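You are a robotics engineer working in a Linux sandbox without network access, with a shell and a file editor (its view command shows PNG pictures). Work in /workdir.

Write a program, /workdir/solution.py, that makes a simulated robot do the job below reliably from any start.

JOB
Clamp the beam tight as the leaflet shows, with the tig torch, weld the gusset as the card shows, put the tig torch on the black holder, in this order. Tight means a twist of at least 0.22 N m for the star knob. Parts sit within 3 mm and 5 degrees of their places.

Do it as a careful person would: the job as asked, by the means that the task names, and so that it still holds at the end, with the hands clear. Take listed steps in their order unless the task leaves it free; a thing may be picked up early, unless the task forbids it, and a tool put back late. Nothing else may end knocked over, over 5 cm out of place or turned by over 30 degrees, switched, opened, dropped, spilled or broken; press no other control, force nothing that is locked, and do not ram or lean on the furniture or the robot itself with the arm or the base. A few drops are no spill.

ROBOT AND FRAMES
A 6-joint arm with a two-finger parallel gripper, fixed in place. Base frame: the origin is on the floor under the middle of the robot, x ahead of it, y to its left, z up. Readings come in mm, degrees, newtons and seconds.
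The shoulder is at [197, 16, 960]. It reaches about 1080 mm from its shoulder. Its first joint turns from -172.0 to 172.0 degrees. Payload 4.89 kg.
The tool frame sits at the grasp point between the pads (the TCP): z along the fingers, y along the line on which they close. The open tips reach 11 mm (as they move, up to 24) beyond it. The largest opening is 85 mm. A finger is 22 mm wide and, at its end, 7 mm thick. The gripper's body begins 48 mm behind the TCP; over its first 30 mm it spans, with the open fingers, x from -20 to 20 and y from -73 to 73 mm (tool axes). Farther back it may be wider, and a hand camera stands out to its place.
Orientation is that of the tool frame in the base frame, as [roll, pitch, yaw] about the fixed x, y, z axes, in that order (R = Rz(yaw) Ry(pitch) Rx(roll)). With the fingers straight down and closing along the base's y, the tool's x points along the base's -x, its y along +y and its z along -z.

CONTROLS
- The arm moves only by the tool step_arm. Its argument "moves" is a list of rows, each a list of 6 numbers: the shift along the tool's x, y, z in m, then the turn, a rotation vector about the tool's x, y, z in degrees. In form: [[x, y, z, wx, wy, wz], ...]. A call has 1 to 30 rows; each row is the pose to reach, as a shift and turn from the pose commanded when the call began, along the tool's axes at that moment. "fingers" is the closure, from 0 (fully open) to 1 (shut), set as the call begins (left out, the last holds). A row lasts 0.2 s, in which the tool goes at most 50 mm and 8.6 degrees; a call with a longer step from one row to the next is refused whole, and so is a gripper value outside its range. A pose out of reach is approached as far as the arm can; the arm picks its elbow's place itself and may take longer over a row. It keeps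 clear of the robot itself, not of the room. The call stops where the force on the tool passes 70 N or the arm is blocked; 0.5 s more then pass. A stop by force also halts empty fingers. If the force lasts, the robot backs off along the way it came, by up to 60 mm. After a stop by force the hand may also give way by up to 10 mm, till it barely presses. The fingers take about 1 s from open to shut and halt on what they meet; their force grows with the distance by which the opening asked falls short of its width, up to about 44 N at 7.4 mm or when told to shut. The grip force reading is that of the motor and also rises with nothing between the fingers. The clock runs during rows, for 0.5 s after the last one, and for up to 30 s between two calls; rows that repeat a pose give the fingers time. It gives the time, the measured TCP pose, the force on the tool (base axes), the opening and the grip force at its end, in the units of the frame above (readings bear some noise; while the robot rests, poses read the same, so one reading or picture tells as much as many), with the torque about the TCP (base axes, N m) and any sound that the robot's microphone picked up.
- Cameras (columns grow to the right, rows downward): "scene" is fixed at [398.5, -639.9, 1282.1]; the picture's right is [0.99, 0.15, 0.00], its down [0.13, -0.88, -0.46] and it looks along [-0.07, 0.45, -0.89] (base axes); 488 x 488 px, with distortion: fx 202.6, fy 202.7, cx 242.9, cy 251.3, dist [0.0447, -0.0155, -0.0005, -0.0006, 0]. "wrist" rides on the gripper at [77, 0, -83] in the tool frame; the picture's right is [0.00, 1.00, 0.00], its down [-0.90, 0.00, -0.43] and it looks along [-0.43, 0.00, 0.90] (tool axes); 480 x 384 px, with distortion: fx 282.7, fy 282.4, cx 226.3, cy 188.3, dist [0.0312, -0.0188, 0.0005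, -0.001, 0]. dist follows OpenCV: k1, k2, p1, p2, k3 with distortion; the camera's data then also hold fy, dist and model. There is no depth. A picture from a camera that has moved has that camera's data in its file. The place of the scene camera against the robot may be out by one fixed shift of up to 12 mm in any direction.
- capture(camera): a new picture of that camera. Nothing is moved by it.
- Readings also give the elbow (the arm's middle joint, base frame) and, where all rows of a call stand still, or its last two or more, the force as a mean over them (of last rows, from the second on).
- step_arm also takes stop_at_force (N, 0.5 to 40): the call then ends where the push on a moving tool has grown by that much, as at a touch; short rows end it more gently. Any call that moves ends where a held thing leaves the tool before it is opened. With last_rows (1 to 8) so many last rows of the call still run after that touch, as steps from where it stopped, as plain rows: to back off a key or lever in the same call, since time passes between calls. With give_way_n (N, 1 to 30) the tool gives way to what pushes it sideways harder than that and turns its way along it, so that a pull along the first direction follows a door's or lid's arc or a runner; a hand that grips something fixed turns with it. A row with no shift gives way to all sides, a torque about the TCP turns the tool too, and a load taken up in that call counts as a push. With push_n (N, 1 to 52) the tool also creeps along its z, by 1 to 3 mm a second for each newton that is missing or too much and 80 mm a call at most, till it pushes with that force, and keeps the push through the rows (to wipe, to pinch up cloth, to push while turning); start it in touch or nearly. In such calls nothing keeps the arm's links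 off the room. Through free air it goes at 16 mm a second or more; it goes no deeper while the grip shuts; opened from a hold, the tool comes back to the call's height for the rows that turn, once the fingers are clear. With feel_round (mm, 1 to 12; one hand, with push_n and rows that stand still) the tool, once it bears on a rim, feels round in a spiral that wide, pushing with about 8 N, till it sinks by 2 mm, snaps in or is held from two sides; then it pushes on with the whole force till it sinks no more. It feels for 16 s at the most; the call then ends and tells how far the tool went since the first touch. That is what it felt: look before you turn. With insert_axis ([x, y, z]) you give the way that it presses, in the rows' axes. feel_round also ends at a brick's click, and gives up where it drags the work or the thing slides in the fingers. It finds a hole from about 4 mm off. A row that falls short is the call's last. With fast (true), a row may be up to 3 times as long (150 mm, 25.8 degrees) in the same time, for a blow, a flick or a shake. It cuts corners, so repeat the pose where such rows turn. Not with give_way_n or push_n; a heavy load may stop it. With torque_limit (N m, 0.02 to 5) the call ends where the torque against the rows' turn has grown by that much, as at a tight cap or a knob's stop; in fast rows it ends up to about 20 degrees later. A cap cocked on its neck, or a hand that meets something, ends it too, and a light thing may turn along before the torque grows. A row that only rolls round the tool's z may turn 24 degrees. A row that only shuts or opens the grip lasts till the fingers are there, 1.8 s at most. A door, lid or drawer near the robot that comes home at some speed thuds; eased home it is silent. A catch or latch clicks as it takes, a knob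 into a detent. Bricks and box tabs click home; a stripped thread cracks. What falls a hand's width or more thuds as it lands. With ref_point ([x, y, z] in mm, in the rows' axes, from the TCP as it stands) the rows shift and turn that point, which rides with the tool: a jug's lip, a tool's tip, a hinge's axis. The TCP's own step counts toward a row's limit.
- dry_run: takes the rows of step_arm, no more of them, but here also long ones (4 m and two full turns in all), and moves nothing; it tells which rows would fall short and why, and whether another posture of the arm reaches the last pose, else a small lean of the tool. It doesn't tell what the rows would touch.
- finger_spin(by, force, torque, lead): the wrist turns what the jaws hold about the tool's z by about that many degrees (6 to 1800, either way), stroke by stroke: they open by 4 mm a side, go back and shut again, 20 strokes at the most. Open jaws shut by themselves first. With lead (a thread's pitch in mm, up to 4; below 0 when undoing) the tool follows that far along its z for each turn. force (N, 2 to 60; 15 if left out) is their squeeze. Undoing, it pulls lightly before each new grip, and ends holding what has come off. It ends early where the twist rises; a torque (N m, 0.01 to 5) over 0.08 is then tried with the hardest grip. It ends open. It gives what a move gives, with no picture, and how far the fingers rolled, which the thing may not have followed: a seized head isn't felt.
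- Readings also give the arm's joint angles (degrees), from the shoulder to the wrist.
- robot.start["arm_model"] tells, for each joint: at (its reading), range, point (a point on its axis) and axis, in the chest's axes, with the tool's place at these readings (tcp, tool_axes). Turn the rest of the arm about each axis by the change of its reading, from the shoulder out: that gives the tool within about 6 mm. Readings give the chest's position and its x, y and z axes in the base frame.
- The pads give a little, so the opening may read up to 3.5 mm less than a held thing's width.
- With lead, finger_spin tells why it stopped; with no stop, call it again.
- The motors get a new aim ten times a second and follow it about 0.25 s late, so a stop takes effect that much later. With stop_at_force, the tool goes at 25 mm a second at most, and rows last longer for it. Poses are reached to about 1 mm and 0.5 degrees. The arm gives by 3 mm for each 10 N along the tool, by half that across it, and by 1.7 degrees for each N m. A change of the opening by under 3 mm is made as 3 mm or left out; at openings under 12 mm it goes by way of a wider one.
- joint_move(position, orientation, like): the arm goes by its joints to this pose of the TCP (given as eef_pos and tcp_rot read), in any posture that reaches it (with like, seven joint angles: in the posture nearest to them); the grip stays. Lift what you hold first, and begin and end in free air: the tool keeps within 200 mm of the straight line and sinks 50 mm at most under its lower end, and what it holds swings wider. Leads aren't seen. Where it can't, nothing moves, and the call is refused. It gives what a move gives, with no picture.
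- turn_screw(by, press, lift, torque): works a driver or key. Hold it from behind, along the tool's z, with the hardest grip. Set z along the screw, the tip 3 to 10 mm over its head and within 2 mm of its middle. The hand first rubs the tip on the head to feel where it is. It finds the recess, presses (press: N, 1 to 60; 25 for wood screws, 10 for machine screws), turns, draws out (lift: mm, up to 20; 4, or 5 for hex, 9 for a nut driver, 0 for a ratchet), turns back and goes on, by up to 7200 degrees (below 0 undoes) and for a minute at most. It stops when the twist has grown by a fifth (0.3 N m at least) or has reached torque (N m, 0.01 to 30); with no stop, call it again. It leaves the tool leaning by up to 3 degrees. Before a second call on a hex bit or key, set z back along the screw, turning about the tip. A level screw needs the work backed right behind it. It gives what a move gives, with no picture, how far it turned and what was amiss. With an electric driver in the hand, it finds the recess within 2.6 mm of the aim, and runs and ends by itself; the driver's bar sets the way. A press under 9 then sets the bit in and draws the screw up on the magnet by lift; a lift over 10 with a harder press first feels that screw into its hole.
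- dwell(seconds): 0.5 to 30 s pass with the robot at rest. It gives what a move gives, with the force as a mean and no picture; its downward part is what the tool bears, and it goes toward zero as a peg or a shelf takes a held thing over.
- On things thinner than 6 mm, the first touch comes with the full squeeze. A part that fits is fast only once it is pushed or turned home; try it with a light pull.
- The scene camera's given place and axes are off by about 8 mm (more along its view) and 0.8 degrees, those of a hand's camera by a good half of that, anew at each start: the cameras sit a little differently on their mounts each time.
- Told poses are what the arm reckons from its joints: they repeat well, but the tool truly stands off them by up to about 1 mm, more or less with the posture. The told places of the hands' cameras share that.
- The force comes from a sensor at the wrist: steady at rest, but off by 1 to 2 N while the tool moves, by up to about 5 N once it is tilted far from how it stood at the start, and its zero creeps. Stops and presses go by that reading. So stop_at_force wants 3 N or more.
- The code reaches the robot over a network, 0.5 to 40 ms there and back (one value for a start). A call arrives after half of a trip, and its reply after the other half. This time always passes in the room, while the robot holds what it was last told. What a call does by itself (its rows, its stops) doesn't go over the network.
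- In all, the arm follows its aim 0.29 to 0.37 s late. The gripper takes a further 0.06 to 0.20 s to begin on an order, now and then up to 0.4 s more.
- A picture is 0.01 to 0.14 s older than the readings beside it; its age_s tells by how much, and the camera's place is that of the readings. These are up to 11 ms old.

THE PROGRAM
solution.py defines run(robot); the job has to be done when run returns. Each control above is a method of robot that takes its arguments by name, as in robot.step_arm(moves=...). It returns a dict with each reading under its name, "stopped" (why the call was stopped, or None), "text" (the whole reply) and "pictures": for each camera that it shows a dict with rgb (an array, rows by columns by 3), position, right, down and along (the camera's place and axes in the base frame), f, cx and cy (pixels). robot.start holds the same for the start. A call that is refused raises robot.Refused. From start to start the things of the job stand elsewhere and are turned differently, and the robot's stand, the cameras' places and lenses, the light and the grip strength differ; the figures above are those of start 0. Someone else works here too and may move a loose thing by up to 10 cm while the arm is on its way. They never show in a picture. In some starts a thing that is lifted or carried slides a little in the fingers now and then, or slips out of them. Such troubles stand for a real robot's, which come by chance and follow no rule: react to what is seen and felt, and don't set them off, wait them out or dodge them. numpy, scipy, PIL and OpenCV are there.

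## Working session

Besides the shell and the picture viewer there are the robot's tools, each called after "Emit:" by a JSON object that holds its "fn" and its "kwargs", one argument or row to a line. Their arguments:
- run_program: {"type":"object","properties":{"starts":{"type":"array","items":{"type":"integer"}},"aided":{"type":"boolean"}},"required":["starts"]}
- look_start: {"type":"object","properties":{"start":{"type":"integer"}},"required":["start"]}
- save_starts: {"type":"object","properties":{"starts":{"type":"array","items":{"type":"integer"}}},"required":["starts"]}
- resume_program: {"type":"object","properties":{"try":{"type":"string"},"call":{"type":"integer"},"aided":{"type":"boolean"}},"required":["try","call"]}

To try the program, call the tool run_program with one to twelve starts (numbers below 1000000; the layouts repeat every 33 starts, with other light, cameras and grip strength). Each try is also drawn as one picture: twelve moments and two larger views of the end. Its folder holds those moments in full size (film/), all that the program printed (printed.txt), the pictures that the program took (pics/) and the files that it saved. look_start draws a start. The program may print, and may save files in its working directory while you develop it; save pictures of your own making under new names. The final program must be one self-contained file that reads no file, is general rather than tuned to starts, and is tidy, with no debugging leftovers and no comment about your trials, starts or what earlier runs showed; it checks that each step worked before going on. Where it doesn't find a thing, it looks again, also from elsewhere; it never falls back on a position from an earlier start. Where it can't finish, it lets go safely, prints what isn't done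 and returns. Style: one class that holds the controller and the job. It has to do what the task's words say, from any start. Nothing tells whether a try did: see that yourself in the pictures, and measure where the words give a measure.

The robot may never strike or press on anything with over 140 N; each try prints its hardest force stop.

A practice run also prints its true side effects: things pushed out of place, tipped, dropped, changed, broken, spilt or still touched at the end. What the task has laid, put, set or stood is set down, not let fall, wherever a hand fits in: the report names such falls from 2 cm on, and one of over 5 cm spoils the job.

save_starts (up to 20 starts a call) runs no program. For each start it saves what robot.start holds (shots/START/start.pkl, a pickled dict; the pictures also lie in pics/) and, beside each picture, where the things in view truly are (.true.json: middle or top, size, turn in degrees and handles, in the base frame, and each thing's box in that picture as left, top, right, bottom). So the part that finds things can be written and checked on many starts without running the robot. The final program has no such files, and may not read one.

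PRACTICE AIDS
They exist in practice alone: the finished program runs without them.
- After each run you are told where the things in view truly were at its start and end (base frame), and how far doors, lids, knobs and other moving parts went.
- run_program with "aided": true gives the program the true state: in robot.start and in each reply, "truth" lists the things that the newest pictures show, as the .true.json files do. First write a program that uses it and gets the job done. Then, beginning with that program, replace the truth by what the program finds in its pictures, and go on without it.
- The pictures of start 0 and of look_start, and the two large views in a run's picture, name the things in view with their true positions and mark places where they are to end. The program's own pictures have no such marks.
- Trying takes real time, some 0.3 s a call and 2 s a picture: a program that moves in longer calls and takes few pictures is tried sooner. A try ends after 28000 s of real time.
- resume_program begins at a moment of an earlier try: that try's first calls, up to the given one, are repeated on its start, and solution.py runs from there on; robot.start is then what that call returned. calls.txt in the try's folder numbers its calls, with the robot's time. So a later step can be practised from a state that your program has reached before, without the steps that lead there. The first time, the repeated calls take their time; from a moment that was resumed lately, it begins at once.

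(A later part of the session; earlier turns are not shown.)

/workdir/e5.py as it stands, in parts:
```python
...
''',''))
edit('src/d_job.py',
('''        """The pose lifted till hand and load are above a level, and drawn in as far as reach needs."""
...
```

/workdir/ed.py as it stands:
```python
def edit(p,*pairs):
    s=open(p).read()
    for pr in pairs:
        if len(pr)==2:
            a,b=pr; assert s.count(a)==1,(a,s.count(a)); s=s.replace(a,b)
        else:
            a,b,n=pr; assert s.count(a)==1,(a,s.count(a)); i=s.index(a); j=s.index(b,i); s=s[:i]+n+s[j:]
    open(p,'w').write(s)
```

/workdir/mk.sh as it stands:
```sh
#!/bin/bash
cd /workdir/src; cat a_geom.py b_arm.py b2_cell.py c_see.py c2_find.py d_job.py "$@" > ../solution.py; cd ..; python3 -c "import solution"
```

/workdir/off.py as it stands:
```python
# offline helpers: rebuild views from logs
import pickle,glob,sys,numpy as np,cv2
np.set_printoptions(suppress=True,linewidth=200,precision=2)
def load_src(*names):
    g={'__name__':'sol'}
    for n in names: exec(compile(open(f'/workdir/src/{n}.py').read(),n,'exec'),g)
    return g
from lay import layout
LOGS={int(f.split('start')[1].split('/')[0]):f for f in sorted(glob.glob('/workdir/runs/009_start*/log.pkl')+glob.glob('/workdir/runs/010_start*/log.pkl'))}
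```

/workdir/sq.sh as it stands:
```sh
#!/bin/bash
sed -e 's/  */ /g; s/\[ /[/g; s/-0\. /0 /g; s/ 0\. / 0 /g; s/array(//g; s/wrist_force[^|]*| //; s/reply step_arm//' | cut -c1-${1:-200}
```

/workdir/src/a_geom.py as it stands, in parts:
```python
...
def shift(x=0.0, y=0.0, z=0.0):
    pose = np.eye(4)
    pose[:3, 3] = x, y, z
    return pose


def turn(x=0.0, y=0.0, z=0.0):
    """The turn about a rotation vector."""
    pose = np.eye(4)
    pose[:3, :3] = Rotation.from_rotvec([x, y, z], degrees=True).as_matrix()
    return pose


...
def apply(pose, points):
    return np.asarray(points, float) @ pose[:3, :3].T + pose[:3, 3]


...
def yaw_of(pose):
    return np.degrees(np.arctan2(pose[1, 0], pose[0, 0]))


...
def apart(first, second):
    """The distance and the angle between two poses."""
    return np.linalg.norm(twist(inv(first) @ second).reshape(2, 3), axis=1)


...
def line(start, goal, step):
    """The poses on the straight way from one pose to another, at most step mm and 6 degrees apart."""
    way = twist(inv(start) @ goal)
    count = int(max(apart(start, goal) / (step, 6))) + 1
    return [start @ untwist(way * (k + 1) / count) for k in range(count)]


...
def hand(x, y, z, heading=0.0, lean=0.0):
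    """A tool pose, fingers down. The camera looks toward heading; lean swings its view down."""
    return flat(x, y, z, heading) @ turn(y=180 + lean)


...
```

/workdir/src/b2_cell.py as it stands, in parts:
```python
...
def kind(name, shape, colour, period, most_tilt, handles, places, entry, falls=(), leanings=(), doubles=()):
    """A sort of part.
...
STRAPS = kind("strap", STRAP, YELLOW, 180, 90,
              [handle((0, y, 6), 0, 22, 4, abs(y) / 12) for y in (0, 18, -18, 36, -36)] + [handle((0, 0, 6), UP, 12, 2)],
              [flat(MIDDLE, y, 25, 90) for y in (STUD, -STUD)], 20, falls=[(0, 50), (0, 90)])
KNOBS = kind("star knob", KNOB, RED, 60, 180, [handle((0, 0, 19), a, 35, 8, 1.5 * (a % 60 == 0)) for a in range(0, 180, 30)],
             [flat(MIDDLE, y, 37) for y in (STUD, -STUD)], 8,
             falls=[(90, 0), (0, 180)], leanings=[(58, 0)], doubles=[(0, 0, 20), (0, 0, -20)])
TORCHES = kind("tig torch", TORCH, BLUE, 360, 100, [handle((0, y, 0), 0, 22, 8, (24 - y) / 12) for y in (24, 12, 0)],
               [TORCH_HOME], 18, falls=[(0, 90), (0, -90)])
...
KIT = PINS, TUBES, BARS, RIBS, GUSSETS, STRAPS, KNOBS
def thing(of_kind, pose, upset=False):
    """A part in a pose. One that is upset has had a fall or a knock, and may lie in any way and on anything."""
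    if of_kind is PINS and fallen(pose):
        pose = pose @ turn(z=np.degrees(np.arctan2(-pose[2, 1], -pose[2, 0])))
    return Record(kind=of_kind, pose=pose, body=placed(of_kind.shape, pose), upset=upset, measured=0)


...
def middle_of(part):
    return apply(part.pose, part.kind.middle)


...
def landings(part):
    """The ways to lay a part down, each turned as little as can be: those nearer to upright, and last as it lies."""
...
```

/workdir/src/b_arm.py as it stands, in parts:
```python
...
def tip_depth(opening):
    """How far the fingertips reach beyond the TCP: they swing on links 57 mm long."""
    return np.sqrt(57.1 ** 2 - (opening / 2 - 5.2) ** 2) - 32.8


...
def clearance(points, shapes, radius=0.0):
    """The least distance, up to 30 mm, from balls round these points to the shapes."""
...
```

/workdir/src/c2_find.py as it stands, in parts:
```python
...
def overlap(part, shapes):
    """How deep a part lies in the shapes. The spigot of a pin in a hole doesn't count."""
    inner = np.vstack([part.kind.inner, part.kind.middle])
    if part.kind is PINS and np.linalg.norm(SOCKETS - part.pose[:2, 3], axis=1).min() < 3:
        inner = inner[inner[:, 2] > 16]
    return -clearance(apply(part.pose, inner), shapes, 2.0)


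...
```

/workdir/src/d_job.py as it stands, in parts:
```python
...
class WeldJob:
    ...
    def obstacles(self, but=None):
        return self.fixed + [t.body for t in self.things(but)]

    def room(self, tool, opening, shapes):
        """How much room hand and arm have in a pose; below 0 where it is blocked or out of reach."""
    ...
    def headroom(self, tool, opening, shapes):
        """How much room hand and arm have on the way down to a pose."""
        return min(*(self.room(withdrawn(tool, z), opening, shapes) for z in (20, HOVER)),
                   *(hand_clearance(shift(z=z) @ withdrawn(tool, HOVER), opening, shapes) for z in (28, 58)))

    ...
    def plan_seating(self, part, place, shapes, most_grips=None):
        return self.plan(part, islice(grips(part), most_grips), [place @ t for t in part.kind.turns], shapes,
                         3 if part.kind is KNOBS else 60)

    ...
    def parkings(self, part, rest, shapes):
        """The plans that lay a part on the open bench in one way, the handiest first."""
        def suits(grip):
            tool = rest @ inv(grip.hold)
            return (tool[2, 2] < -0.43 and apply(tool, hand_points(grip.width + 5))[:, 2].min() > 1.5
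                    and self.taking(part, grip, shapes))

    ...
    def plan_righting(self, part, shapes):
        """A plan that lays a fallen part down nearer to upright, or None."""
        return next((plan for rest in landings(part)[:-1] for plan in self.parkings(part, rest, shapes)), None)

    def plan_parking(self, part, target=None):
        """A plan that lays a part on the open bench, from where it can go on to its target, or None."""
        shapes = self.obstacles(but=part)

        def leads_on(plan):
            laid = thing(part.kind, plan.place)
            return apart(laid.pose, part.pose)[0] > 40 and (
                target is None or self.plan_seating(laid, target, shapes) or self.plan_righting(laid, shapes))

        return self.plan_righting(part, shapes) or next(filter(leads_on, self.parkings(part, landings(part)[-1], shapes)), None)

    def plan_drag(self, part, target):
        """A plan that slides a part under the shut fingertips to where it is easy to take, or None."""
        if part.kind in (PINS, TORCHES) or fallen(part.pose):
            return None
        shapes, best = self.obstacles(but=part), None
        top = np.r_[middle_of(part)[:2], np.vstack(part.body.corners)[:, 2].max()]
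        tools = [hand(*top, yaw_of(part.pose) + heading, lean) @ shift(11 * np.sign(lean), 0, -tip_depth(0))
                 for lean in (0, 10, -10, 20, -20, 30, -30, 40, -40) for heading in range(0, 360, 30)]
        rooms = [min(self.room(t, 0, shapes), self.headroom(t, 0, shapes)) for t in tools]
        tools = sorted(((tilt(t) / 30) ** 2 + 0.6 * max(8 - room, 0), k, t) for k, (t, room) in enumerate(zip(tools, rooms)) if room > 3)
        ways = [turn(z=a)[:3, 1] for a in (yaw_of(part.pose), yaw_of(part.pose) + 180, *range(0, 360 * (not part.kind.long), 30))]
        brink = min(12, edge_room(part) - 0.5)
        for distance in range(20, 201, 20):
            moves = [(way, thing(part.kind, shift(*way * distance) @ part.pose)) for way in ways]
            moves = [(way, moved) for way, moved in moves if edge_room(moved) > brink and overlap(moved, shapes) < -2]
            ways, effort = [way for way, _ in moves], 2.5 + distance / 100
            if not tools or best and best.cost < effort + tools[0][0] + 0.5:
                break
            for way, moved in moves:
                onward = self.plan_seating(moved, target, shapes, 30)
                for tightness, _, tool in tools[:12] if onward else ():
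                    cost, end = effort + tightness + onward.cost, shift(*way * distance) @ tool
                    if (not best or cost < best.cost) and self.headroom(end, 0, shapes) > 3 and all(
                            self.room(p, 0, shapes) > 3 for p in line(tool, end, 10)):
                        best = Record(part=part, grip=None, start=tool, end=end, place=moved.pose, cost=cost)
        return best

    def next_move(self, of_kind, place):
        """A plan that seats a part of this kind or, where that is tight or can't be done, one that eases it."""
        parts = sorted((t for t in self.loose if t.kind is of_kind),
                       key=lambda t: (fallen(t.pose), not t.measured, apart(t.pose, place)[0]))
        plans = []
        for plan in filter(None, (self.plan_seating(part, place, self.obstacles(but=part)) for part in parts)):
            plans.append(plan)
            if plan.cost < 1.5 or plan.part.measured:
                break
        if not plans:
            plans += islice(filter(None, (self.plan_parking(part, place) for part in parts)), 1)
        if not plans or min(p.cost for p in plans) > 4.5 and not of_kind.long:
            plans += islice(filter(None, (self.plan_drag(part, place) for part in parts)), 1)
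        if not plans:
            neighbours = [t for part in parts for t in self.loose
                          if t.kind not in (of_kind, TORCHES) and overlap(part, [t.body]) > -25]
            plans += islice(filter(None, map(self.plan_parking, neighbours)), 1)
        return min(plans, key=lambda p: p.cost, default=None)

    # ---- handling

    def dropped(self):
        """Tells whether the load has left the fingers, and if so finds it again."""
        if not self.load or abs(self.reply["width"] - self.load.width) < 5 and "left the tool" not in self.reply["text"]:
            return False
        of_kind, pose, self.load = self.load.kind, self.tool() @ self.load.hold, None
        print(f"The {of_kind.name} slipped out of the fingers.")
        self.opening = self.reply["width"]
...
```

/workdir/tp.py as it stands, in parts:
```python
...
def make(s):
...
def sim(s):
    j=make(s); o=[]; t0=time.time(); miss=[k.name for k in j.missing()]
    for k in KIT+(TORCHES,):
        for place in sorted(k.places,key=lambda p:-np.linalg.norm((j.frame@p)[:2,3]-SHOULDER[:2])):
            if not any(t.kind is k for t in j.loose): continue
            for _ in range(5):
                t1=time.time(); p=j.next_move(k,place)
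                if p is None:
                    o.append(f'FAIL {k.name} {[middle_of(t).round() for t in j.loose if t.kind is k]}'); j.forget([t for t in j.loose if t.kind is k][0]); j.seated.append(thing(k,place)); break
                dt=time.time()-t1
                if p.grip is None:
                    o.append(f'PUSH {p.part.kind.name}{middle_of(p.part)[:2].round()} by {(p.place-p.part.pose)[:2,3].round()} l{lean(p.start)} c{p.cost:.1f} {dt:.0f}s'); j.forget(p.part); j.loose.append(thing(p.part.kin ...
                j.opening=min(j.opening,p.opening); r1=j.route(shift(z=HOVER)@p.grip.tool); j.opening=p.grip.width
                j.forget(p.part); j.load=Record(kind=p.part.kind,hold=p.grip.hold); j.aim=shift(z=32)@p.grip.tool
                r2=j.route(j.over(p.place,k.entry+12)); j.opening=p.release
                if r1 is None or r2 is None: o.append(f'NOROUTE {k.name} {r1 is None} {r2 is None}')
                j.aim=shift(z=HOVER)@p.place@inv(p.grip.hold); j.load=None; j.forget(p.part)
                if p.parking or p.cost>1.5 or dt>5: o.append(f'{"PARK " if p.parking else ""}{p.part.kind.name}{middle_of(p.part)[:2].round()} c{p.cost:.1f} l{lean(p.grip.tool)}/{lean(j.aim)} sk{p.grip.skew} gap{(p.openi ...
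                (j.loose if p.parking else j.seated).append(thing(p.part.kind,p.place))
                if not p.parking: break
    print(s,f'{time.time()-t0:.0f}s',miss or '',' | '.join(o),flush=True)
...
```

```bash
cd /workdir && export OMP_NUM_THREADS=1 && cat > w16.py <<'E'
from tp import *
j=make(22)
j.loose=[t for t in j.loose if t.kind in(STRAPS,KNOBS,TORCHES)]
j.loose.pop(1)
s=j.loose[1]; print(s.pose[:3,3])
for k in KIT[:5]: j.seated+=[thing(k,p) for p in k.places]
j.seated.append(thing(STRAPS,STRAPS.places[1]))
sh=j.obstacles(but=s)
print(j.plan_drag(s,STRAPS.places[0]))
top=np.r_[middle_of(s)[:2],-6]
tools = [hand(*top, yaw_of(s.pose) + heading, lean) @ shift(11 * np.sign(lean), 0, -tip_depth(0)) for lean in (0, 10, -10, 20, -20, 30, -30, 40, -40) for heading in range(0, 360, 30)]
for a in range(180,360,30):
  way=turn(z=a)[:3,1]
  for d in range(20,121,20):
    m=thing(STRAPS,shift(*way*d)@s.pose)
    if overlap(m,sh)>-2: break
    on=j.plan_seating(m,STRAPS.places[0],sh,30)
    print(a,m.pose[:2,3].round(),round(overlap(m,sh),1),on and round(on.cost,1),[(round(min(j.room(p,0,sh) for p in line(t,shift(*way*d)@t,10))),round(j.headroom(shift(*way*d)@t,0,sh))) for t in (tools[0],tools[6],tools[12],tools[30])])
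E
python3 w16.py | cut -c1-150; mkdir -p /tmp/o && sed 's#/workdir/src/#/workdir/src_bak1/#' off.py > /tmp/o/off.py && cp lg.py tp.py lay.py /tmp/o/ && python3 /tmp/o/tp.py 22 | ./sq.sh 300
```

```text
[-103.3 -267.2  -18. ]
None
180 [-103. -287.] -12.5 None [(13, 17), (13, 17), (10, 12), (10, 12)]
180 [-103. -307.] -12.5 None [(9, 16), (9, 16), (10, 13), (10, 13)]
180 [-103. -327.] -12.5 None [(9, 14), (9, 14), (10, 9), (10, 9)]
180 [-103. -347.] -12.5 None [(9, 15), (9, 15), (10, 10), (10, 10)]
180 [-103. -367.] -14.2 None [(9, 16), (9, 16), (10, 10), (10, 10)]
180 [-103. -387.] -15.0 None [(9, 17), (9, 17), (10, 11), (10, 11)]
210 [ -93. -285.] -18.9 None [(16, 19), (15, 19), (10, 21), (10, 21)]
210 [ -83. -302.] -8.2 None [(16, 18), (16, 18), (10, 23), (10, 23)]
240 [ -86. -277.] -12.1 None [(12, 13), (13, 13), (10, 22), (13, 22)]
270 [ -83. -267.] -10.1 None [(7, 10), (10, 10), (11, 19), (11, 19)]
300 [ -86. -257.] -9.0 None [(6, 13), (11, 13), (10, 22), (13, 22)]
330 [ -93. -250.] -3.1 None [(5, 21), (11, 21), (10, 19), (10, 19)]
22 27s PARK strap[98. -317.] c2.7 l18/18 sk15 gap10.3 11s | FAIL strap [[-103., -267., -12.])]
```

```bash
cd /workdir && export OMP_NUM_THREADS=1 && cat > e6.py <<'E'
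from ed import edit
edit('src/d_job.py',
('    def plan_parking(self, part, target=None):','    def plan_drag(','''    def plan_parking(self, part, suits):
        """A plan that rights a part or else lays it elsewhere on the open bench, where that suits; or None."""
        shapes = self.obstacles(but=part)
        plans = (plan for plan in self.parkings(part, landings(part)[-1], shapes)
                 if apart(plan.place, part.pose)[0] > 40 and suits(thing(part.kind, plan.place), shapes))
        return self.plan_righting(part, shapes) or next(plans, None)

'''),
('''        plans = []
        for plan in filter(None, (self.plan_seating(part, place''','    # ---- handling','''
        def leads_on(laid, shapes):
            return self.plan_seating(laid, place, shapes) or self.plan_righting(laid, shapes)

        def gap(other):
            return clearance(apply(other.pose, other.kind.inner), [part.body for part in parts], 40) + 40

        plans = []
        for plan in filter(None, (self.plan_seating(part, place, self.obstacles(but=part)) for part in parts)):
            plans.append(plan)
            if plan.cost < 1.5 or plan.part.measured:
                break
        if not plans:
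            plans += islice(filter(None, (self.plan_parking(part, leads_on) for part in parts)), 1)
        if not plans or min(p.cost for p in plans) > 4.5 and not of_kind.long:
            plans += islice(filter(None, (self.plan_drag(part, place) for part in parts)), 1)
        if not plans:
            neighbours = sorted((t for t in self.loose if t.kind not in (of_kind, TORCHES) and gap(t) < 55), key=gap)
            plans += islice(filter(None, (self.plan_parking(t, lambda laid, _: gap(laid) > 65) for t in neighbours)), 1)
        return min(plans, key=lambda p: p.cost, default=None)

'''))
E
python3 e6.py; sed -i 's/if not p.parking: break/if not p.parking and p.part.kind is k: break/' tp.py; python3 tp.py 22 | ./sq.sh 400;  python3 tf.py 2 025_start16:1748:close | cut -c1-200
```

```text
22 51s PARK strap[98. -317.] c2.7 l18/18 sk15 gap10.3 13s | PARK star knob[-46. -261.] c0.0 l0/0 sk0 gap7.0 19s | PUSH strap[-103. -267.] by [52. -30.] l0 c3.4 14s
start16 1748 close 4 tig torch true [([-160.0, -296.0, 57.0], 25)] found [([-160.0, -297.0, 55.0], 25)] 0.66 0.90 654 7s
    [-160. -297.   55.] 25 0 0.66 0.90 654 -1.5 True
    [-160. -297.   55.] 25 0 0.66 0.90 654 4.6 0
```

```bash
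cd /workdir && for r in runs/022_* runs/024_* runs/025_*; do echo $r $(stat -c '%y' $r/dev.txt | cut -c12-19) $(wc -l < $r/calls.txt) $(ls $r | tr '\n' ' '); done; du -sh runs; df -h /workdir | tail -1
```

```text
runs/022_start18 14:32:47 336 calls.txt dev.txt film film.png log.pkl pics printed.txt solution.py states.pkl
runs/022_start2 14:41:31 425 calls.txt dev.txt film film.png log.pkl pics printed.txt solution.py states.pkl
runs/022_start22 15:12:30 1071 calls.txt dev.txt film film.png log.pkl pics printed.txt solution.py states.pkl
runs/022_start24 14:42:56 445 calls.txt dev.txt film film.png log.pkl pics printed.txt solution.py states.pkl
runs/022_start31 15:08:27 1071 calls.txt dev.txt film film.png log.pkl pics printed.txt solution.py states.pkl
runs/022_start4 14:34:09 351 calls.txt dev.txt film film.png log.pkl pics printed.txt solution.py states.pkl
runs/024_start70 16:19:18 492 calls.txt dev.txt film film.png log.pkl pics printed.txt solution.py states.pkl
runs/024_start84 16:20:34 497 calls.txt dev.txt film film.png log.pkl pics printed.txt solution.py states.pkl
runs/024_start88 16:13:15 350 calls.txt dev.txt film film.png log.pkl pics printed.txt solution.py states.pkl
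runs/024_start93 16:16:48 634 calls.txt dev.txt film film.png log.pkl pics printed.txt solution.py states.pkl
runs/025_start15 17:12:54 958 calls.txt dev.txt film film.png log.pkl pics printed.txt solution.py states.pkl
runs/025_start16 17:41:07 2002 calls.txt dev.txt film film.png log.pkl pics printed.txt solution.py states.pkl
runs/025_start5 17:46:43 2424 calls.txt dev.txt film film.png log.pkl pics printed.txt solution.py states.pkl
runs/025_start9 17:50:14 2446 calls.txt dev.txt film film.png log.pkl pics printed.txt solution.py states.pkl
4.7G	runs
/dev/vda        252G  6.7G   75G   9% /
```

```bash
cd /workdir && ./mk.sh dev.py && wc -l solution.py
```

```text
1853 solution.py
```

Emit:
{"fn": "run_program", "kwargs": {
  "starts": [99,102,105,107,109,110,111,112,113,116,118,119],
  "aided": true
}}

```text
start 99: the program ran to its end; ended at 1070 s after 434 calls; force stops 0; side effects: none; picture: runs/026_start99/film.png
truly, at the start (base frame, mm): locating pin middle [668.0, -102.0, 762.0], turned -4.0 degrees; locating pin middle [505.0, 13.0, 762.0], turned 26.0 degrees; locating pin middle [411.0, 148.0, 762.0], turned 59.0 degrees; locating pin middle [488.0, 243.0, 762.0], turned 89.0 degrees; locating pin middle [563.0, 215.0, 762.0], turned -138.0 degrees; locating pin middle [363.0, -88.0, 762.0], turned 178.0 degrees; short square tube middle [359.0, -279.0, 752.0], turned -73.0 degrees; flat bar middle [451.0, -330.0, 752.0], turned 90.0 degrees; channel rib middle [374.0, -16.0, 752.0], turned 31.0 degrees; channel rib middle [663.0, -156.0, 752.0], turned -8.0 degrees; gusset middle [385.0, 74.0, 753.0], turned 178.0 degrees; clamp strap middle [321.0, -569.0, 746.0], turned 13.0 degrees; clamp strap middle [679.0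, -597.0, 746.0], turned 160.0 degrees; star knob middle [490.0, -603.0, 752.0], turned 153.0 degrees; star knob middle [705.0, -298.0, 752.0], turned 80.0 degrees; tig torch middle [395.0, -547.0, 805.0], turned -90.0 degrees
truly, at the end (base frame, mm): locating pin middle [602.0, -380.0, 767.0], turned -64.0 degrees; locating pin middle [501.0, -380.0, 767.0], turned -117.0 degrees; locating pin middle [602.0, -120.0, 767.0], turned -38.0 degrees; locating pin middle [501.0, -120.0, 767.0], turned 36.0 degrees; locating pin middle [523.0, -81.0, 767.0], turned 117.0 degrees; locating pin middle [522.0, -419.0, 767.0], turned 103.0 degrees; short square tube middle [523.0, -249.0, 770.0], turned -90.0 degrees; flat bar middle [590.0, -250.0, 770.0], turned 90.0 degrees; channel rib middle [561.0, -105.0, 770.0], turned -90.0 degrees; channel rib middle [562.0, -395.0, 770.0], turned 90.0 degrees; gusset middle [561.0, -250.0, 792.0], turned 90.0 degrees; clamp strap middle [560.0, -145.0, 789.0], turned 90.0 degrees; clamp strap middle [561.0, -356.0, 789.0], turned -90.0 degrees; star knob middle [560.0, -145.0, 807.0], turned -159.0 degrees; star knob middle [560.0, -355.0, 807.0], turned 22.0 degrees; tig torch middle [395.0, -547.0, 805.0], turned -90.0 degrees
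The beam is clamped, the gusset is welded and the tig torch is on its holder.

start 102: the program ran to its end; ended at 1068 s after 412 calls; force stops 0; side effects: none; picture: runs/026_start102/film.png
truly, at the start (base frame, mm): locating pin middle [886.0, -283.0, 762.0], turned -99.0 degrees; locating pin middle [764.0, -379.0, 762.0], turned 159.0 degrees; locating pin middle [712.0, -114.0, 762.0], turned 0.0 degrees; locating pin middle [816.0, -208.0, 768.0], turned 89.0 degrees; locating pin middle [803.0, -326.0, 762.0], turned 24.0 degrees; locating pin middle [665.0, -198.0, 762.0], turned 111.0 degrees; short square tube middle [439.0, -284.0, 752.0], turned 41.0 degrees; flat bar middle [491.0, -322.0, 756.0], turned -135.0 degrees; channel rib middle [684.0, -518.0, 752.0], turned -1.0 degrees; channel rib middle [648.0, -78.0, 752.0], turned 67.0 degrees; gusset middle [935.0, -101.0, 753.0], turned 135.0 degrees; clamp strap middle [375.0, -581.0, 746.0], turned -145.0 degrees; clamp strap middle [309.0, -647.0, 746.0], turned -132.0 degrees; star knob middle [216.0, -479.0, 752.0], turned -28.0 degrees; star knob middle [414.0, -719.0, 752.0], turned 93.0 degrees; tig torch middle [246.0, -525.0, 805.0], turned -135.0 degrees
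truly, at the end (base frame, mm): locating pin middle [439.0, -481.0, 767.0], turned -144.0 degrees; locating pin middle [694.0, -369.0, 767.0], turned 70.0 degrees; locating pin middle [426.0, -524.0, 767.0], turned -75.0 degrees; locating pin middle [623.0, -297.0, 767.0], turned 14.0 degrees; locating pin middle [510.0, -552.0, 767.0], turned -50.0 degrees; locating pin middle [666.0, -285.0, 767.0], turned 111.0 degrees; short square tube middle [545.0, -404.0, 770.0], turned 45.0 degrees; flat bar middle [593.0, -452.0, 770.0], turned -135.0 degrees; channel rib middle [674.0, -328.0, 770.0], turned -135.0 degrees; channel rib middle [469.0, -533.0, 770.0], turned -135.0 degrees; gusset middle [572.0, -431.0, 792.0], turned 45.0 degrees; clamp strap middle [646.0, -356.0, 789.0], turned 45.0 degrees; clamp strap middle [498.0, -505.0, 789.0], turned 45.0 degrees; star knob middle [499.0, -506.0, 807.0], turned -27.0 degrees; star knob middle [647.0, -357.0, 808.0], turned 107.0 degrees; tig torch middle [245.0, -525.0, 805.0], turned -135.0 degrees
The beam is clamped, the gusset is welded and the tig torch is on its holder.

start 105: the program ran to its end; ended at 1000 s after 386 calls; force stops 0; side effects: none; picture: runs/026_start105/film.png
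truly, at the start (base frame, mm): locating pin middle [580.0, -108.0, 762.0], turned 142.0 degrees; locating pin middle [840.0, 33.0, 762.0], turned -15.0 degrees; locating pin middle [860.0, -239.0, 762.0], turned -127.0 degrees; locating pin middle [789.0, 179.0, 762.0], turned 96.0 degrees; locating pin middle [859.0, -152.0, 762.0], turned 42.0 degrees; locating pin middle [784.0, -64.0, 762.0], turned -118.0 degrees; short square tube middle [479.0, -307.0, 752.0], turned 89.0 degrees; flat bar middle [523.0, -142.0, 752.0], turned -87.0 degrees; channel rib middle [646.0, -28.0, 752.0], turned -22.0 degrees; channel rib middle [831.0, -86.0, 752.0], turned 7.0 degrees; gusset middle [626.0, 125.0, 753.0], turned -129.0 degrees; clamp strap middle [851.0, -347.0, 746.0], turned -133.0 degrees; clamp strap middle [716.0, -573.0, 746.0], turned -138.0 degrees; star knob middle [491.0, -533.0, 752.0], turned 135.0 degrees; star knob middle [843.0, -631.0, 752.0], turned -122.0 degrees; tig torch middle [545.0, -597.0, 805.0], turned -90.0 degrees
truly, at the end (base frame, mm): locating pin middle [651.0, -429.0, 767.0], turned -1.0 degrees; locating pin middle [672.0, -130.0, 767.0], turned -120.0 degrees; locating pin middle [752.0, -429.0, 767.0], turned 173.0 degrees; locating pin middle [651.0, -169.0, 767.0], turned -16.0 degrees; locating pin middle [673.0, -468.0, 767.0], turned -63.0 degrees; locating pin middle [752.0, -169.0, 767.0], turned 144.0 degrees; short square tube middle [673.0, -300.0, 770.0], turned 90.0 degrees; flat bar middle [739.0, -300.0, 770.0], turned -90.0 degrees; channel rib middle [710.0, -154.0, 770.0], turned 90.0 degrees; channel rib middle [709.0, -444.0, 770.0], turned -90.0 degrees; gusset middle [711.0, -299.0, 792.0], turned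 -90.0 degrees; clamp strap middle [710.0, -404.0, 789.0], turned 90.0 degrees; clamp strap middle [711.0, -194.0, 789.0], turned -90.0 degrees; star knob middle [710.0, -405.0, 807.0], turned 83.0 degrees; star knob middle [710.0, -195.0, 807.0], turned -96.0 degrees; tig torch middle [546.0, -598.0, 805.0], turned -90.0 degrees
The beam is clamped, the gusset is welded and the tig torch is on its holder.

start 107: the program ran to its end; ended at 1019 s after 404 calls; force stops 0; side effects: none; picture: runs/026_start107/film.png
truly, at the start (base frame, mm): locating pin middle [344.0, 423.0, 762.0], turned -62.0 degrees; locating pin middle [317.0, 503.0, 762.0], turned -126.0 degrees; locating pin middle [583.0, 726.0, 762.0], turned -12.0 degrees; locating pin middle [540.0, 712.0, 762.0], turned -45.0 degrees; locating pin middle [429.0, 415.0, 762.0], turned -174.0 degrees; locating pin middle [815.0, 481.0, 762.0], turned -11.0 degrees; short square tube middle [506.0, 275.0, 752.0], turned -46.0 degrees; flat bar middle [569.0, 315.0, 756.0], turned -45.0 degrees; channel rib middle [417.0, 488.0, 752.0], turned 110.0 degrees; channel rib middle [404.0, 570.0, 752.0], turned 114.0 degrees; gusset middle [286.0, 702.0, 753.0], turned -161.0 degrees; clamp strap middle [794.0, 151.0, 746.0], turned 62.0 degrees; clamp strap middle [884.0, 214.0, 746.0], turned -119.0 degrees; star knob middle [872.0, 85.0, 752.0], turned -76.0 degrees; star knob middle [648.0, 118.0, 752.0], turned 169.0 degrees; tig torch middle [772.0, 69.0, 805.0], turned -45.0 degrees
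truly, at the end (base frame, mm): locating pin middle [728.0, 262.0, 767.0], turned -175.0 degrees; locating pin middle [532.0, 489.0, 767.0], turned 129.0 degrees; locating pin middle [545.0, 446.0, 767.0], turned -20.0 degrees; locating pin middle [616.0, 518.0, 767.0], turned -143.0 degrees; locating pin middle [771.0, 250.0, 767.0], turned 81.0 degrees; locating pin middle [800.0, 334.0, 767.0], turned -4.0 degrees; short square tube middle [653.0, 369.0, 770.0], turned -45.0 degrees; flat bar middle [700.0, 416.0, 770.0], turned -45.0 degrees; channel rib middle [781.0, 294.0, 770.0], turned -45.0 degrees; channel rib middle [576.0, 498.0, 770.0], turned -45.0 degrees; gusset middle [679.0, 397.0, 792.0], turned 135.0 degrees; clamp strap middle [605.0, 470.0, 789.0], turned 135.0 degrees; clamp strap middle [752.0, 322.0, 789.0], turned 135.0 degrees; star knob middle [605.0, 470.0, 807.0], turned -48.0 degrees; star knob middle [753.0, 322.0, 807.0], turned 135.0 degrees; tig torch middle [773.0, 69.0, 805.0], turned -45.0 degrees
The pin slipped out of the fingers.
The beam is clamped, the gusset is welded and the tig torch is on its holder.

start 109: the program ran to its end; ended at 1045 s after 395 calls; force stops 0; side effects: none; picture: runs/026_start109/film.png
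truly, at the start (base frame, mm): locating pin middle [386.0, 855.0, 762.0], turned -14.0 degrees; locating pin middle [275.0, 844.0, 762.0], turned -50.0 degrees; locating pin middle [395.0, 653.0, 748.0], turned -174.0 degrees; locating pin middle [282.0, 522.0, 762.0], turned -120.0 degrees; locating pin middle [305.0, 604.0, 762.0], turned 164.0 degrees; locating pin middle [532.0, 658.0, 762.0], turned 79.0 degrees; short square tube middle [403.0, 378.0, 752.0], turned -38.0 degrees; flat bar middle [463.0, 421.0, 756.0], turned -45.0 degrees; channel rib middle [335.0, 653.0, 752.0], turned -47.0 degrees; channel rib middle [249.0, 571.0, 752.0], turned -109.0 degrees; gusset middle [219.0, 659.0, 753.0], turned -138.0 degrees; clamp strap middle [763.0, 345.0, 746.0], turned 137.0 degrees; clamp strap middle [748.0, 228.0, 746.0], turned -156.0 degrees; star knob middle [827.0, 320.0, 752.0], turned 158.0 degrees; star knob middle [795.0, 433.0, 752.0], turned 28.0 degrees; tig torch middle [666.0, 175.0, 805.0], turned -45.0 degrees
truly, at the end (base frame, mm): locating pin middle [426.0, 595.0, 767.0], turned -21.0 degrees; locating pin middle [624.0, 368.0, 767.0], turned -162.0 degrees; locating pin middle [440.0, 552.0, 767.0], turned 100.0 degrees; locating pin middle [666.0, 356.0, 767.0], turned 157.0 degrees; locating pin middle [511.0, 624.0, 767.0], turned 67.0 degrees; locating pin middle [695.0, 440.0, 767.0], turned 139.0 degrees; short square tube middle [546.0, 476.0, 770.0], turned -45.0 degrees; flat bar middle [594.0, 523.0, 770.0], turned -45.0 degrees; channel rib middle [677.0, 400.0, 770.0], turned 135.0 degrees; channel rib middle [471.0, 605.0, 770.0], turned 135.0 degrees; gusset middle [573.0, 502.0, 792.0], turned 135.0 degrees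; clamp strap middle [648.0, 427.0, 789.0], turned 135.0 degrees; clamp strap middle [499.0, 576.0, 789.0], turned -45.0 degrees; star knob middle [499.0, 576.0, 807.0], turned -172.0 degrees; star knob middle [647.0, 428.0, 807.0], turned 12.0 degrees; tig torch middle [667.0, 175.0, 805.0], turned -45.0 degrees
The beam is clamped, the gusset is welded and the tig torch is on its holder.

start 110: the program ran to its end; ended at 1155 s after 471 calls; force stops 0; side effects: none; picture: runs/026_start110/film.png
truly, at the start (base frame, mm): locating pin middle [647.0, 140.0, 762.0], turned 170.0 degrees; locating pin middle [827.0, 293.0, 762.0], turned 71.0 degrees; locating pin middle [626.0, -32.0, 762.0], turned 17.0 degrees; locating pin middle [724.0, 154.0, 762.0], turned 84.0 degrees; locating pin middle [853.0, -74.0, 748.0], turned 89.0 degrees; short square tube middle [548.0, -202.0, 752.0], turned -90.0 degrees; flat bar middle [713.0, 18.0, 752.0], turned 177.0 degrees; channel rib middle [928.0, 73.0, 752.0], turned 84.0 degrees; channel rib middle [660.0, 84.0, 752.0], turned 72.0 degrees; gusset middle [603.0, 254.0, 753.0], turned -24.0 degrees; clamp strap middle [925.0, -363.0, 746.0], turned -175.0 degrees; clamp strap middle [698.0, -441.0, 746.0], turned -89.0 degrees; star knob middle [818.0, -458.0, 752.0], turned 177.0 degrees; star knob middle [885.0, -531.0, 752.0], turned -31.0 degrees; tig torch middle [595.0, -497.0, 805.0], turned -90.0 degrees; black holder top [595.0, -495.0, 760.0], turned 90.0 degrees
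truly, at the end (base frame, mm): locating pin middle [701.0, -330.0, 767.0], turned 110.0 degrees; locating pin middle [723.0, -31.0, 767.0], turned -34.0 degrees; locating pin middle [723.0, -369.0, 767.0], turned -39.0 degrees; locating pin middle [803.0, -329.0, 767.0], turned -50.0 degrees; locating pin middle [802.0, -70.0, 767.0], turned -14.0 degrees; locating pin middle [701.0, -70.0, 767.0], turned -47.0 degrees; short square tube middle [722.0, -200.0, 770.0], turned -90.0 degrees; flat bar middle [789.0, -200.0, 770.0], turned 90.0 degrees; channel rib middle [760.0, -55.0, 770.0], turned 90.0 degrees; channel rib middle [761.0, -345.0, 770.0], turned -90.0 degrees; gusset middle [760.0, -200.0, 792.0], turned -90.0 degrees; clamp strap middle [759.0, -95.0, 789.0], turned -90.0 degrees; clamp strap middle [760.0, -305.0, 789.0], turned -90.0 degrees; star knob middle [760.0, -305.0, 807.0], turned -148.0 degrees; star knob middle [760.0, -95.0, 807.0], turned -36.0 degrees; tig torch middle [595.0, -497.0, 805.0], turned -90.0 degrees
The beam is clamped, the gusset is welded and the tig torch is on its holder.

start 111: the program ran to its end; ended at 993 s after 400 calls; force stops 0; side effects: none; picture: runs/026_start111/film.png
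truly, at the start (base frame, mm): locating pin middle [591.0, -276.0, 762.0], turned 144.0 degrees; locating pin middle [738.0, -334.0, 762.0], turned 20.0 degrees; locating pin middle [650.0, -335.0, 762.0], turned -70.0 degrees; locating pin middle [693.0, -308.0, 762.0], turned 44.0 degrees; locating pin middle [685.0, -215.0, 762.0], turned -160.0 degrees; locating pin middle [762.0, -261.0, 762.0], turned -174.0 degrees; short square tube middle [412.0, -449.0, 752.0], turned -131.0 degrees; flat bar middle [491.0, -463.0, 756.0], turned -135.0 degrees; channel rib middle [750.0, -590.0, 752.0], turned 62.0 degrees; channel rib middle [737.0, -172.0, 752.0], turned 65.0 degrees; gusset middle [892.0, -185.0, 753.0], turned 95.0 degrees; clamp strap middle [303.0, -865.0, 746.0], turned 169.0 degrees; clamp strap middle [315.0, -702.0, 746.0], turned 117.0 degrees; star knob middle [226.0, -596.0, 752.0], turned -64.0 degrees; star knob middle [391.0, -743.0, 752.0], turned -34.0 degrees; tig torch middle [246.0, -666.0, 805.0], turned -135.0 degrees
truly, at the end (base frame, mm): locating pin middle [427.0, -665.0, 767.0], turned 69.0 degrees; locating pin middle [695.0, -511.0, 767.0], turned -70.0 degrees; locating pin middle [511.0, -694.0, 767.0], turned -85.0 degrees; locating pin middle [666.0, -427.0, 767.0], turned 36.0 degrees; locating pin middle [440.0, -623.0, 767.0], turned 95.0 degrees; locating pin middle [623.0, -439.0, 767.0], turned 96.0 degrees; short square tube middle [547.0, -546.0, 770.0], turned -135.0 degrees; flat bar middle [594.0, -594.0, 770.0], turned -135.0 degrees; channel rib middle [471.0, -676.0, 770.0], turned 45.0 degrees; channel rib middle [677.0, -471.0, 770.0], turned 45.0 degrees; gusset middle [574.0, -573.0, 792.0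], turned 45.0 degrees; clamp strap middle [499.0, -647.0, 789.0], turned 45.0 degrees; clamp strap middle [647.0, -498.0, 789.0], turned -135.0 degrees; star knob middle [647.0, -499.0, 807.0], turned -12.0 degrees; star knob middle [499.0, -647.0, 808.0], turned -11.0 degrees; tig torch middle [246.0, -667.0, 805.0], turned -135.0 degrees
The beam is clamped, the gusset is welded and the tig torch is on its holder.

start 112: the program ran to its end; ended at 1823 s after 788 calls; force stops 0; side effects: none; picture: runs/026_start112/film.png
truly, at the start (base frame, mm): locating pin middle [683.0, -367.0, 762.0], turned 84.0 degrees; locating pin middle [808.0, -316.0, 762.0], turned 169.0 degrees; locating pin middle [611.0, -753.0, 762.0], turned 91.0 degrees; locating pin middle [674.0, -627.0, 762.0], turned -45.0 degrees; locating pin middle [710.0, -259.0, 762.0], turned 162.0 degrees; locating pin middle [831.0, -352.0, 748.0], turned 137.0 degrees; short square tube middle [315.0, -516.0, 752.0], turned 42.0 degrees; flat bar middle [403.0, -561.0, 754.0], turned -122.0 degrees; channel rib middle [630.0, -213.0, 752.0], turned 9.0 degrees; channel rib middle [668.0, -299.0, 752.0], turned 159.0 degrees; gusset middle [587.0, -368.0, 753.0], turned 122.0 degrees; clamp strap middle [302.0, -800.0, 746.0], turned 51.0 degrees; clamp strap middle [388.0, -868.0, 746.0], turned -61.0 degrees; star knob middle [180.0, -940.0, 752.0], turned -8.0 degrees; star knob middle [564.0, -779.0, 752.0], turned 166.0 degrees; tig torch middle [175.0, -737.0, 805.0], turned -135.0 degrees
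truly, at the end (base frame, mm): locating pin middle [595.0, -497.0, 767.0], turned -169.0 degrees; locating pin middle [369.0, -694.0, 767.0], turned 57.0 degrees; locating pin middle [440.0, -765.0, 767.0], turned 16.0 degrees; locating pin middle [624.0, -581.0, 767.0], turned -134.0 degrees; locating pin middle [356.0, -736.0, 767.0], turned 73.0 degrees; locating pin middle [553.0, -510.0, 767.0], turned -175.0 degrees; short square tube middle [475.0, -617.0, 770.0], turned 45.0 degrees; flat bar middle [523.0, -665.0, 770.0], turned -135.0 degrees; channel rib middle [604.0, -540.0, 770.0], turned -135.0 degrees; channel rib middle [400.0, -746.0, 770.0], turned 45.0 degrees; gusset middle [526.0, -440.0, 753.0], turned 103.0 degrees; clamp strap middle [302.0, -800.0, 746.0], turned 51.0 degrees; clamp strap middle [388.0, -868.0, 746.0], turned -61.0 degrees; star knob middle [180.0, -940.0, 752.0], turned -8.0 degrees; star knob middle [564.0, -779.0, 752.0], turned 166.0 degrees; tig torch middle [175.0, -737.0, 805.0], turned -135.0 degrees
The pin slipped out of the fingers.
The gusset slipped out of the fingers.
The gusset slipped out of the fingers.
Stopped because the gusset wouldn't go into its place. Not done: clamping the beam, welding the gusset, putting the tig torch on its holder.

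start 113: the program ran to its end; ended at 1086 s after 416 calls; force stops 0; side effects: none; picture: runs/026_start113/film.png
truly, at the start (base frame, mm): locating pin middle [756.0, -91.0, 762.0], turned -158.0 degrees; locating pin middle [880.0, 8.0, 762.0], turned 96.0 degrees; locating pin middle [501.0, -99.0, 762.0], turned 55.0 degrees; locating pin middle [864.0, -77.0, 762.0], turned -121.0 degrees; locating pin middle [642.0, 80.0, 762.0], turned 127.0 degrees; locating pin middle [554.0, -19.0, 762.0], turned -82.0 degrees; short square tube middle [518.0, -303.0, 752.0], turned -86.0 degrees; flat bar middle [575.0, -280.0, 756.0], turned -90.0 degrees; channel rib middle [871.0, -160.0, 752.0], turned -157.0 degrees; channel rib middle [586.0, 147.0, 752.0], turned 87.0 degrees; gusset middle [525.0, 62.0, 753.0], turned 73.0 degrees; clamp strap middle [657.0, -623.0, 746.0], turned -92.0 degrees; clamp strap middle [851.0, -339.0, 746.0], turned 46.0 degrees; star knob middle [846.0, -420.0, 752.0], turned -58.0 degrees; tig torch middle [545.0, -597.0, 805.0], turned -90.0 degrees; black holder top [545.0, -595.0, 760.0], turned 90.0 degrees
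truly, at the end (base frame, mm): locating pin middle [752.0, -430.0, 767.0], turned 135.0 degrees; locating pin middle [752.0, -170.0, 767.0], turned 96.0 degrees; locating pin middle [673.0, -469.0, 767.0], turned -27.0 degrees; locating pin middle [651.0, -430.0, 767.0], turned -144.0 degrees; locating pin middle [651.0, -170.0, 767.0], turned 14.0 degrees; locating pin middle [672.0, -131.0, 767.0], turned -90.0 degrees; short square tube middle [672.0, -300.0, 770.0], turned -90.0 degrees; flat bar middle [739.0, -301.0, 770.0], turned -90.0 degrees; channel rib middle [711.0, -155.0, 770.0], turned -90.0 degrees; channel rib middle [709.0, -445.0, 770.0], turned 90.0 degrees; gusset middle [711.0, -300.0, 792.0], turned 90.0 degrees; clamp strap middle [710.0, -195.0, 789.0], turned -90.0 degrees; clamp strap middle [710.0, -405.0, 789.0], turned -90.0 degrees; star knob middle [710.0, -195.0, 807.0], turned 30.0 degrees; star knob middle [710.0, -405.0, 807.0], turned 147.0 degrees; tig torch middle [545.0, -597.0, 805.0], turned -90.0 degrees
The strap slipped out of the fingers.
The beam is clamped, the gusset is welded and the tig torch is on its holder.

start 116: the program ran to its end; ended at 1034 s after 402 calls; force stops 0; side effects: none; picture: runs/026_start116/film.png
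truly, at the start (base frame, mm): locating pin middle [462.0, -178.0, 762.0], turned 59.0 degrees; locating pin middle [500.0, -226.0, 762.0], turned 149.0 degrees; locating pin middle [782.0, -181.0, 762.0], turned 141.0 degrees; locating pin middle [434.0, -222.0, 762.0], turned 132.0 degrees; locating pin middle [481.0, -142.0, 762.0], turned 14.0 degrees; locating pin middle [533.0, -382.0, 764.0], turned 95.0 degrees; short square tube middle [472.0, -452.0, 752.0], turned -86.0 degrees; flat bar middle [429.0, -476.0, 752.0], turned -90.0 degrees; channel rib middle [536.0, -83.0, 752.0], turned -39.0 degrees; channel rib middle [683.0, 75.0, 752.0], turned 64.0 degrees; gusset middle [525.0, 46.0, 753.0], turned -7.0 degrees; clamp strap middle [800.0, -459.0, 746.0], turned -155.0 degrees; clamp strap middle [615.0, -725.0, 746.0], turned 134.0 degrees; star knob middle [714.0, -745.0, 752.0], turned 99.0 degrees; star knob middle [406.0, -815.0, 752.0], turned -70.0 degrees; tig torch middle [495.0, -747.0, 805.0], turned -90.0 degrees
truly, at the end (base frame, mm): locating pin middle [601.0, -320.0, 767.0], turned -46.0 degrees; locating pin middle [623.0, -619.0, 767.0], turned 67.0 degrees; locating pin middle [703.0, -320.0, 767.0], turned 51.0 degrees; locating pin middle [601.0, -580.0, 767.0], turned 109.0 degrees; locating pin middle [622.0, -281.0, 767.0], turned -91.0 degrees; locating pin middle [703.0, -580.0, 767.0], turned 35.0 degrees; short square tube middle [622.0, -450.0, 770.0], turned -90.0 degrees; flat bar middle [689.0, -451.0, 770.0], turned -90.0 degrees; channel rib middle [660.0, -595.0, 770.0], turned -90.0 degrees; channel rib middle [661.0, -305.0, 770.0], turned -90.0 degrees; gusset middle [660.0, -450.0, 792.0], turned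 -90.0 degrees; clamp strap middle [660.0, -556.0, 789.0], turned 90.0 degrees; clamp strap middle [660.0, -345.0, 789.0], turned -90.0 degrees; star knob middle [660.0, -345.0, 807.0], turned 143.0 degrees; star knob middle [660.0, -555.0, 808.0], turned 32.0 degrees; tig torch middle [495.0, -747.0, 805.0], turned -90.0 degrees
The beam is clamped, the gusset is welded and the tig torch is on its holder.

start 118: the program ran to its end; ended at 1132 s after 479 calls; force stops 0; side effects: none; picture: runs/026_start118/film.png
truly, at the start (base frame, mm): locating pin middle [792.0, -187.0, 762.0], turned -160.0 degrees; locating pin middle [527.0, -34.0, 762.0], turned -170.0 degrees; locating pin middle [462.0, 177.0, 762.0], turned 156.0 degrees; locating pin middle [712.0, 244.0, 762.0], turned -138.0 degrees; locating pin middle [790.0, -9.0, 762.0], turned -145.0 degrees; locating pin middle [797.0, 41.0, 762.0], turned 102.0 degrees; short square tube middle [458.0, -229.0, 752.0], turned -97.0 degrees; flat bar middle [525.0, -230.0, 756.0], turned -90.0 degrees; channel rib middle [624.0, 220.0, 752.0], turned 59.0 degrees; channel rib middle [608.0, 16.0, 752.0], turned 167.0 degrees; gusset middle [480.0, 71.0, 753.0], turned -175.0 degrees; clamp strap middle [592.0, -512.0, 746.0], turned -108.0 degrees; clamp strap middle [699.0, -500.0, 746.0], turned 42.0 degrees; star knob middle [636.0, -619.0, 752.0], turned 41.0 degrees; star knob middle [791.0, -340.0, 752.0], turned -11.0 degrees; tig torch middle [495.0, -547.0, 805.0], turned -90.0 degrees
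truly, at the end (base frame, mm): locating pin middle [702.0, -380.0, 767.0], turned 139.0 degrees; locating pin middle [622.0, -419.0, 767.0], turned 122.0 degrees; locating pin middle [601.0, -120.0, 767.0], turned 173.0 degrees; locating pin middle [623.0, -81.0, 767.0], turned 117.0 degrees; locating pin middle [601.0, -380.0, 767.0], turned 80.0 degrees; locating pin middle [702.0, -120.0, 767.0], turned 5.0 degrees; short square tube middle [621.0, -250.0, 770.0], turned -90.0 degrees; flat bar middle [689.0, -250.0, 770.0], turned -90.0 degrees; channel rib middle [659.0, -105.0, 770.0], turned -90.0 degrees; channel rib middle [660.0, -395.0, 770.0], turned -90.0 degrees; gusset middle [660.0, -250.0, 792.0], turned -90.0 degrees; clamp strap middle [660.0, -145.0, 789.0], turned -90.0 degrees; clamp strap middle [660.0, -355.0, 789.0], turned 90.0 degrees; star knob middle [660.0, -145.0, 807.0], turned 87.0 degrees; star knob middle [660.0, -355.0, 807.0], turned -33.0 degrees; tig torch middle [495.0, -548.0, 805.0], turned -90.0 degrees
The pin slipped out of the fingers.
The beam is clamped, the gusset is welded and the tig torch is on its holder.

start 119: the program ran to its end; ended at 1017 s after 382 calls; force stops 0; side effects: none; picture: runs/026_start119/film.png
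truly, at the start (base frame, mm): locating pin middle [609.0, 16.0, 762.0], turned 65.0 degrees; locating pin middle [482.0, 126.0, 762.0], turned -37.0 degrees; locating pin middle [616.0, 66.0, 762.0], turned 110.0 degrees; locating pin middle [574.0, 246.0, 762.0], turned 127.0 degrees; locating pin middle [848.0, -202.0, 762.0], turned 33.0 degrees; locating pin middle [602.0, -176.0, 749.0], turned -94.0 degrees; short square tube middle [507.0, -177.0, 752.0], turned -94.0 degrees; flat bar middle [575.0, -180.0, 756.0], turned -90.0 degrees; channel rib middle [762.0, 257.0, 752.0], turned -151.0 degrees; channel rib middle [643.0, 157.0, 752.0], turned 50.0 degrees; gusset middle [555.0, 127.0, 753.0], turned -85.0 degrees; clamp strap middle [526.0, -376.0, 746.0], turned -95.0 degrees; clamp strap middle [750.0, -584.0, 746.0], turned 32.0 degrees; star knob middle [677.0, -473.0, 752.0], turned 83.0 degrees; star knob middle [636.0, -559.0, 752.0], turned -77.0 degrees; tig torch middle [545.0, -497.0, 805.0], turned -90.0 degrees
truly, at the end (base frame, mm): locating pin middle [673.0, -369.0, 767.0], turned -9.0 degrees; locating pin middle [652.0, -330.0, 767.0], turned -149.0 degrees; locating pin middle [753.0, -69.0, 767.0], turned 12.0 degrees; locating pin middle [673.0, -31.0, 767.0], turned 22.0 degrees; locating pin middle [752.0, -330.0, 767.0], turned -27.0 degrees; locating pin middle [652.0, -70.0, 767.0], turned 147.0 degrees; short square tube middle [673.0, -199.0, 770.0], turned -90.0 degrees; flat bar middle [740.0, -200.0, 770.0], turned -90.0 degrees; channel rib middle [710.0, -55.0, 770.0], turned 90.0 degrees; channel rib middle [712.0, -345.0, 770.0], turned -90.0 degrees; gusset middle [711.0, -200.0, 792.0], turned -90.0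 degrees; clamp strap middle [711.0, -305.0, 789.0], turned -90.0 degrees; clamp strap middle [711.0, -96.0, 789.0], turned -90.0 degrees; star knob middle [710.0, -305.0, 807.0], turned 83.0 degrees; star knob middle [710.0, -95.0, 808.0], turned 17.0 degrees; tig torch middle [546.0, -497.0, 805.0], turned -90.0 degrees
The beam is clamped, the gusset is welded and the tig torch is on its holder.
```

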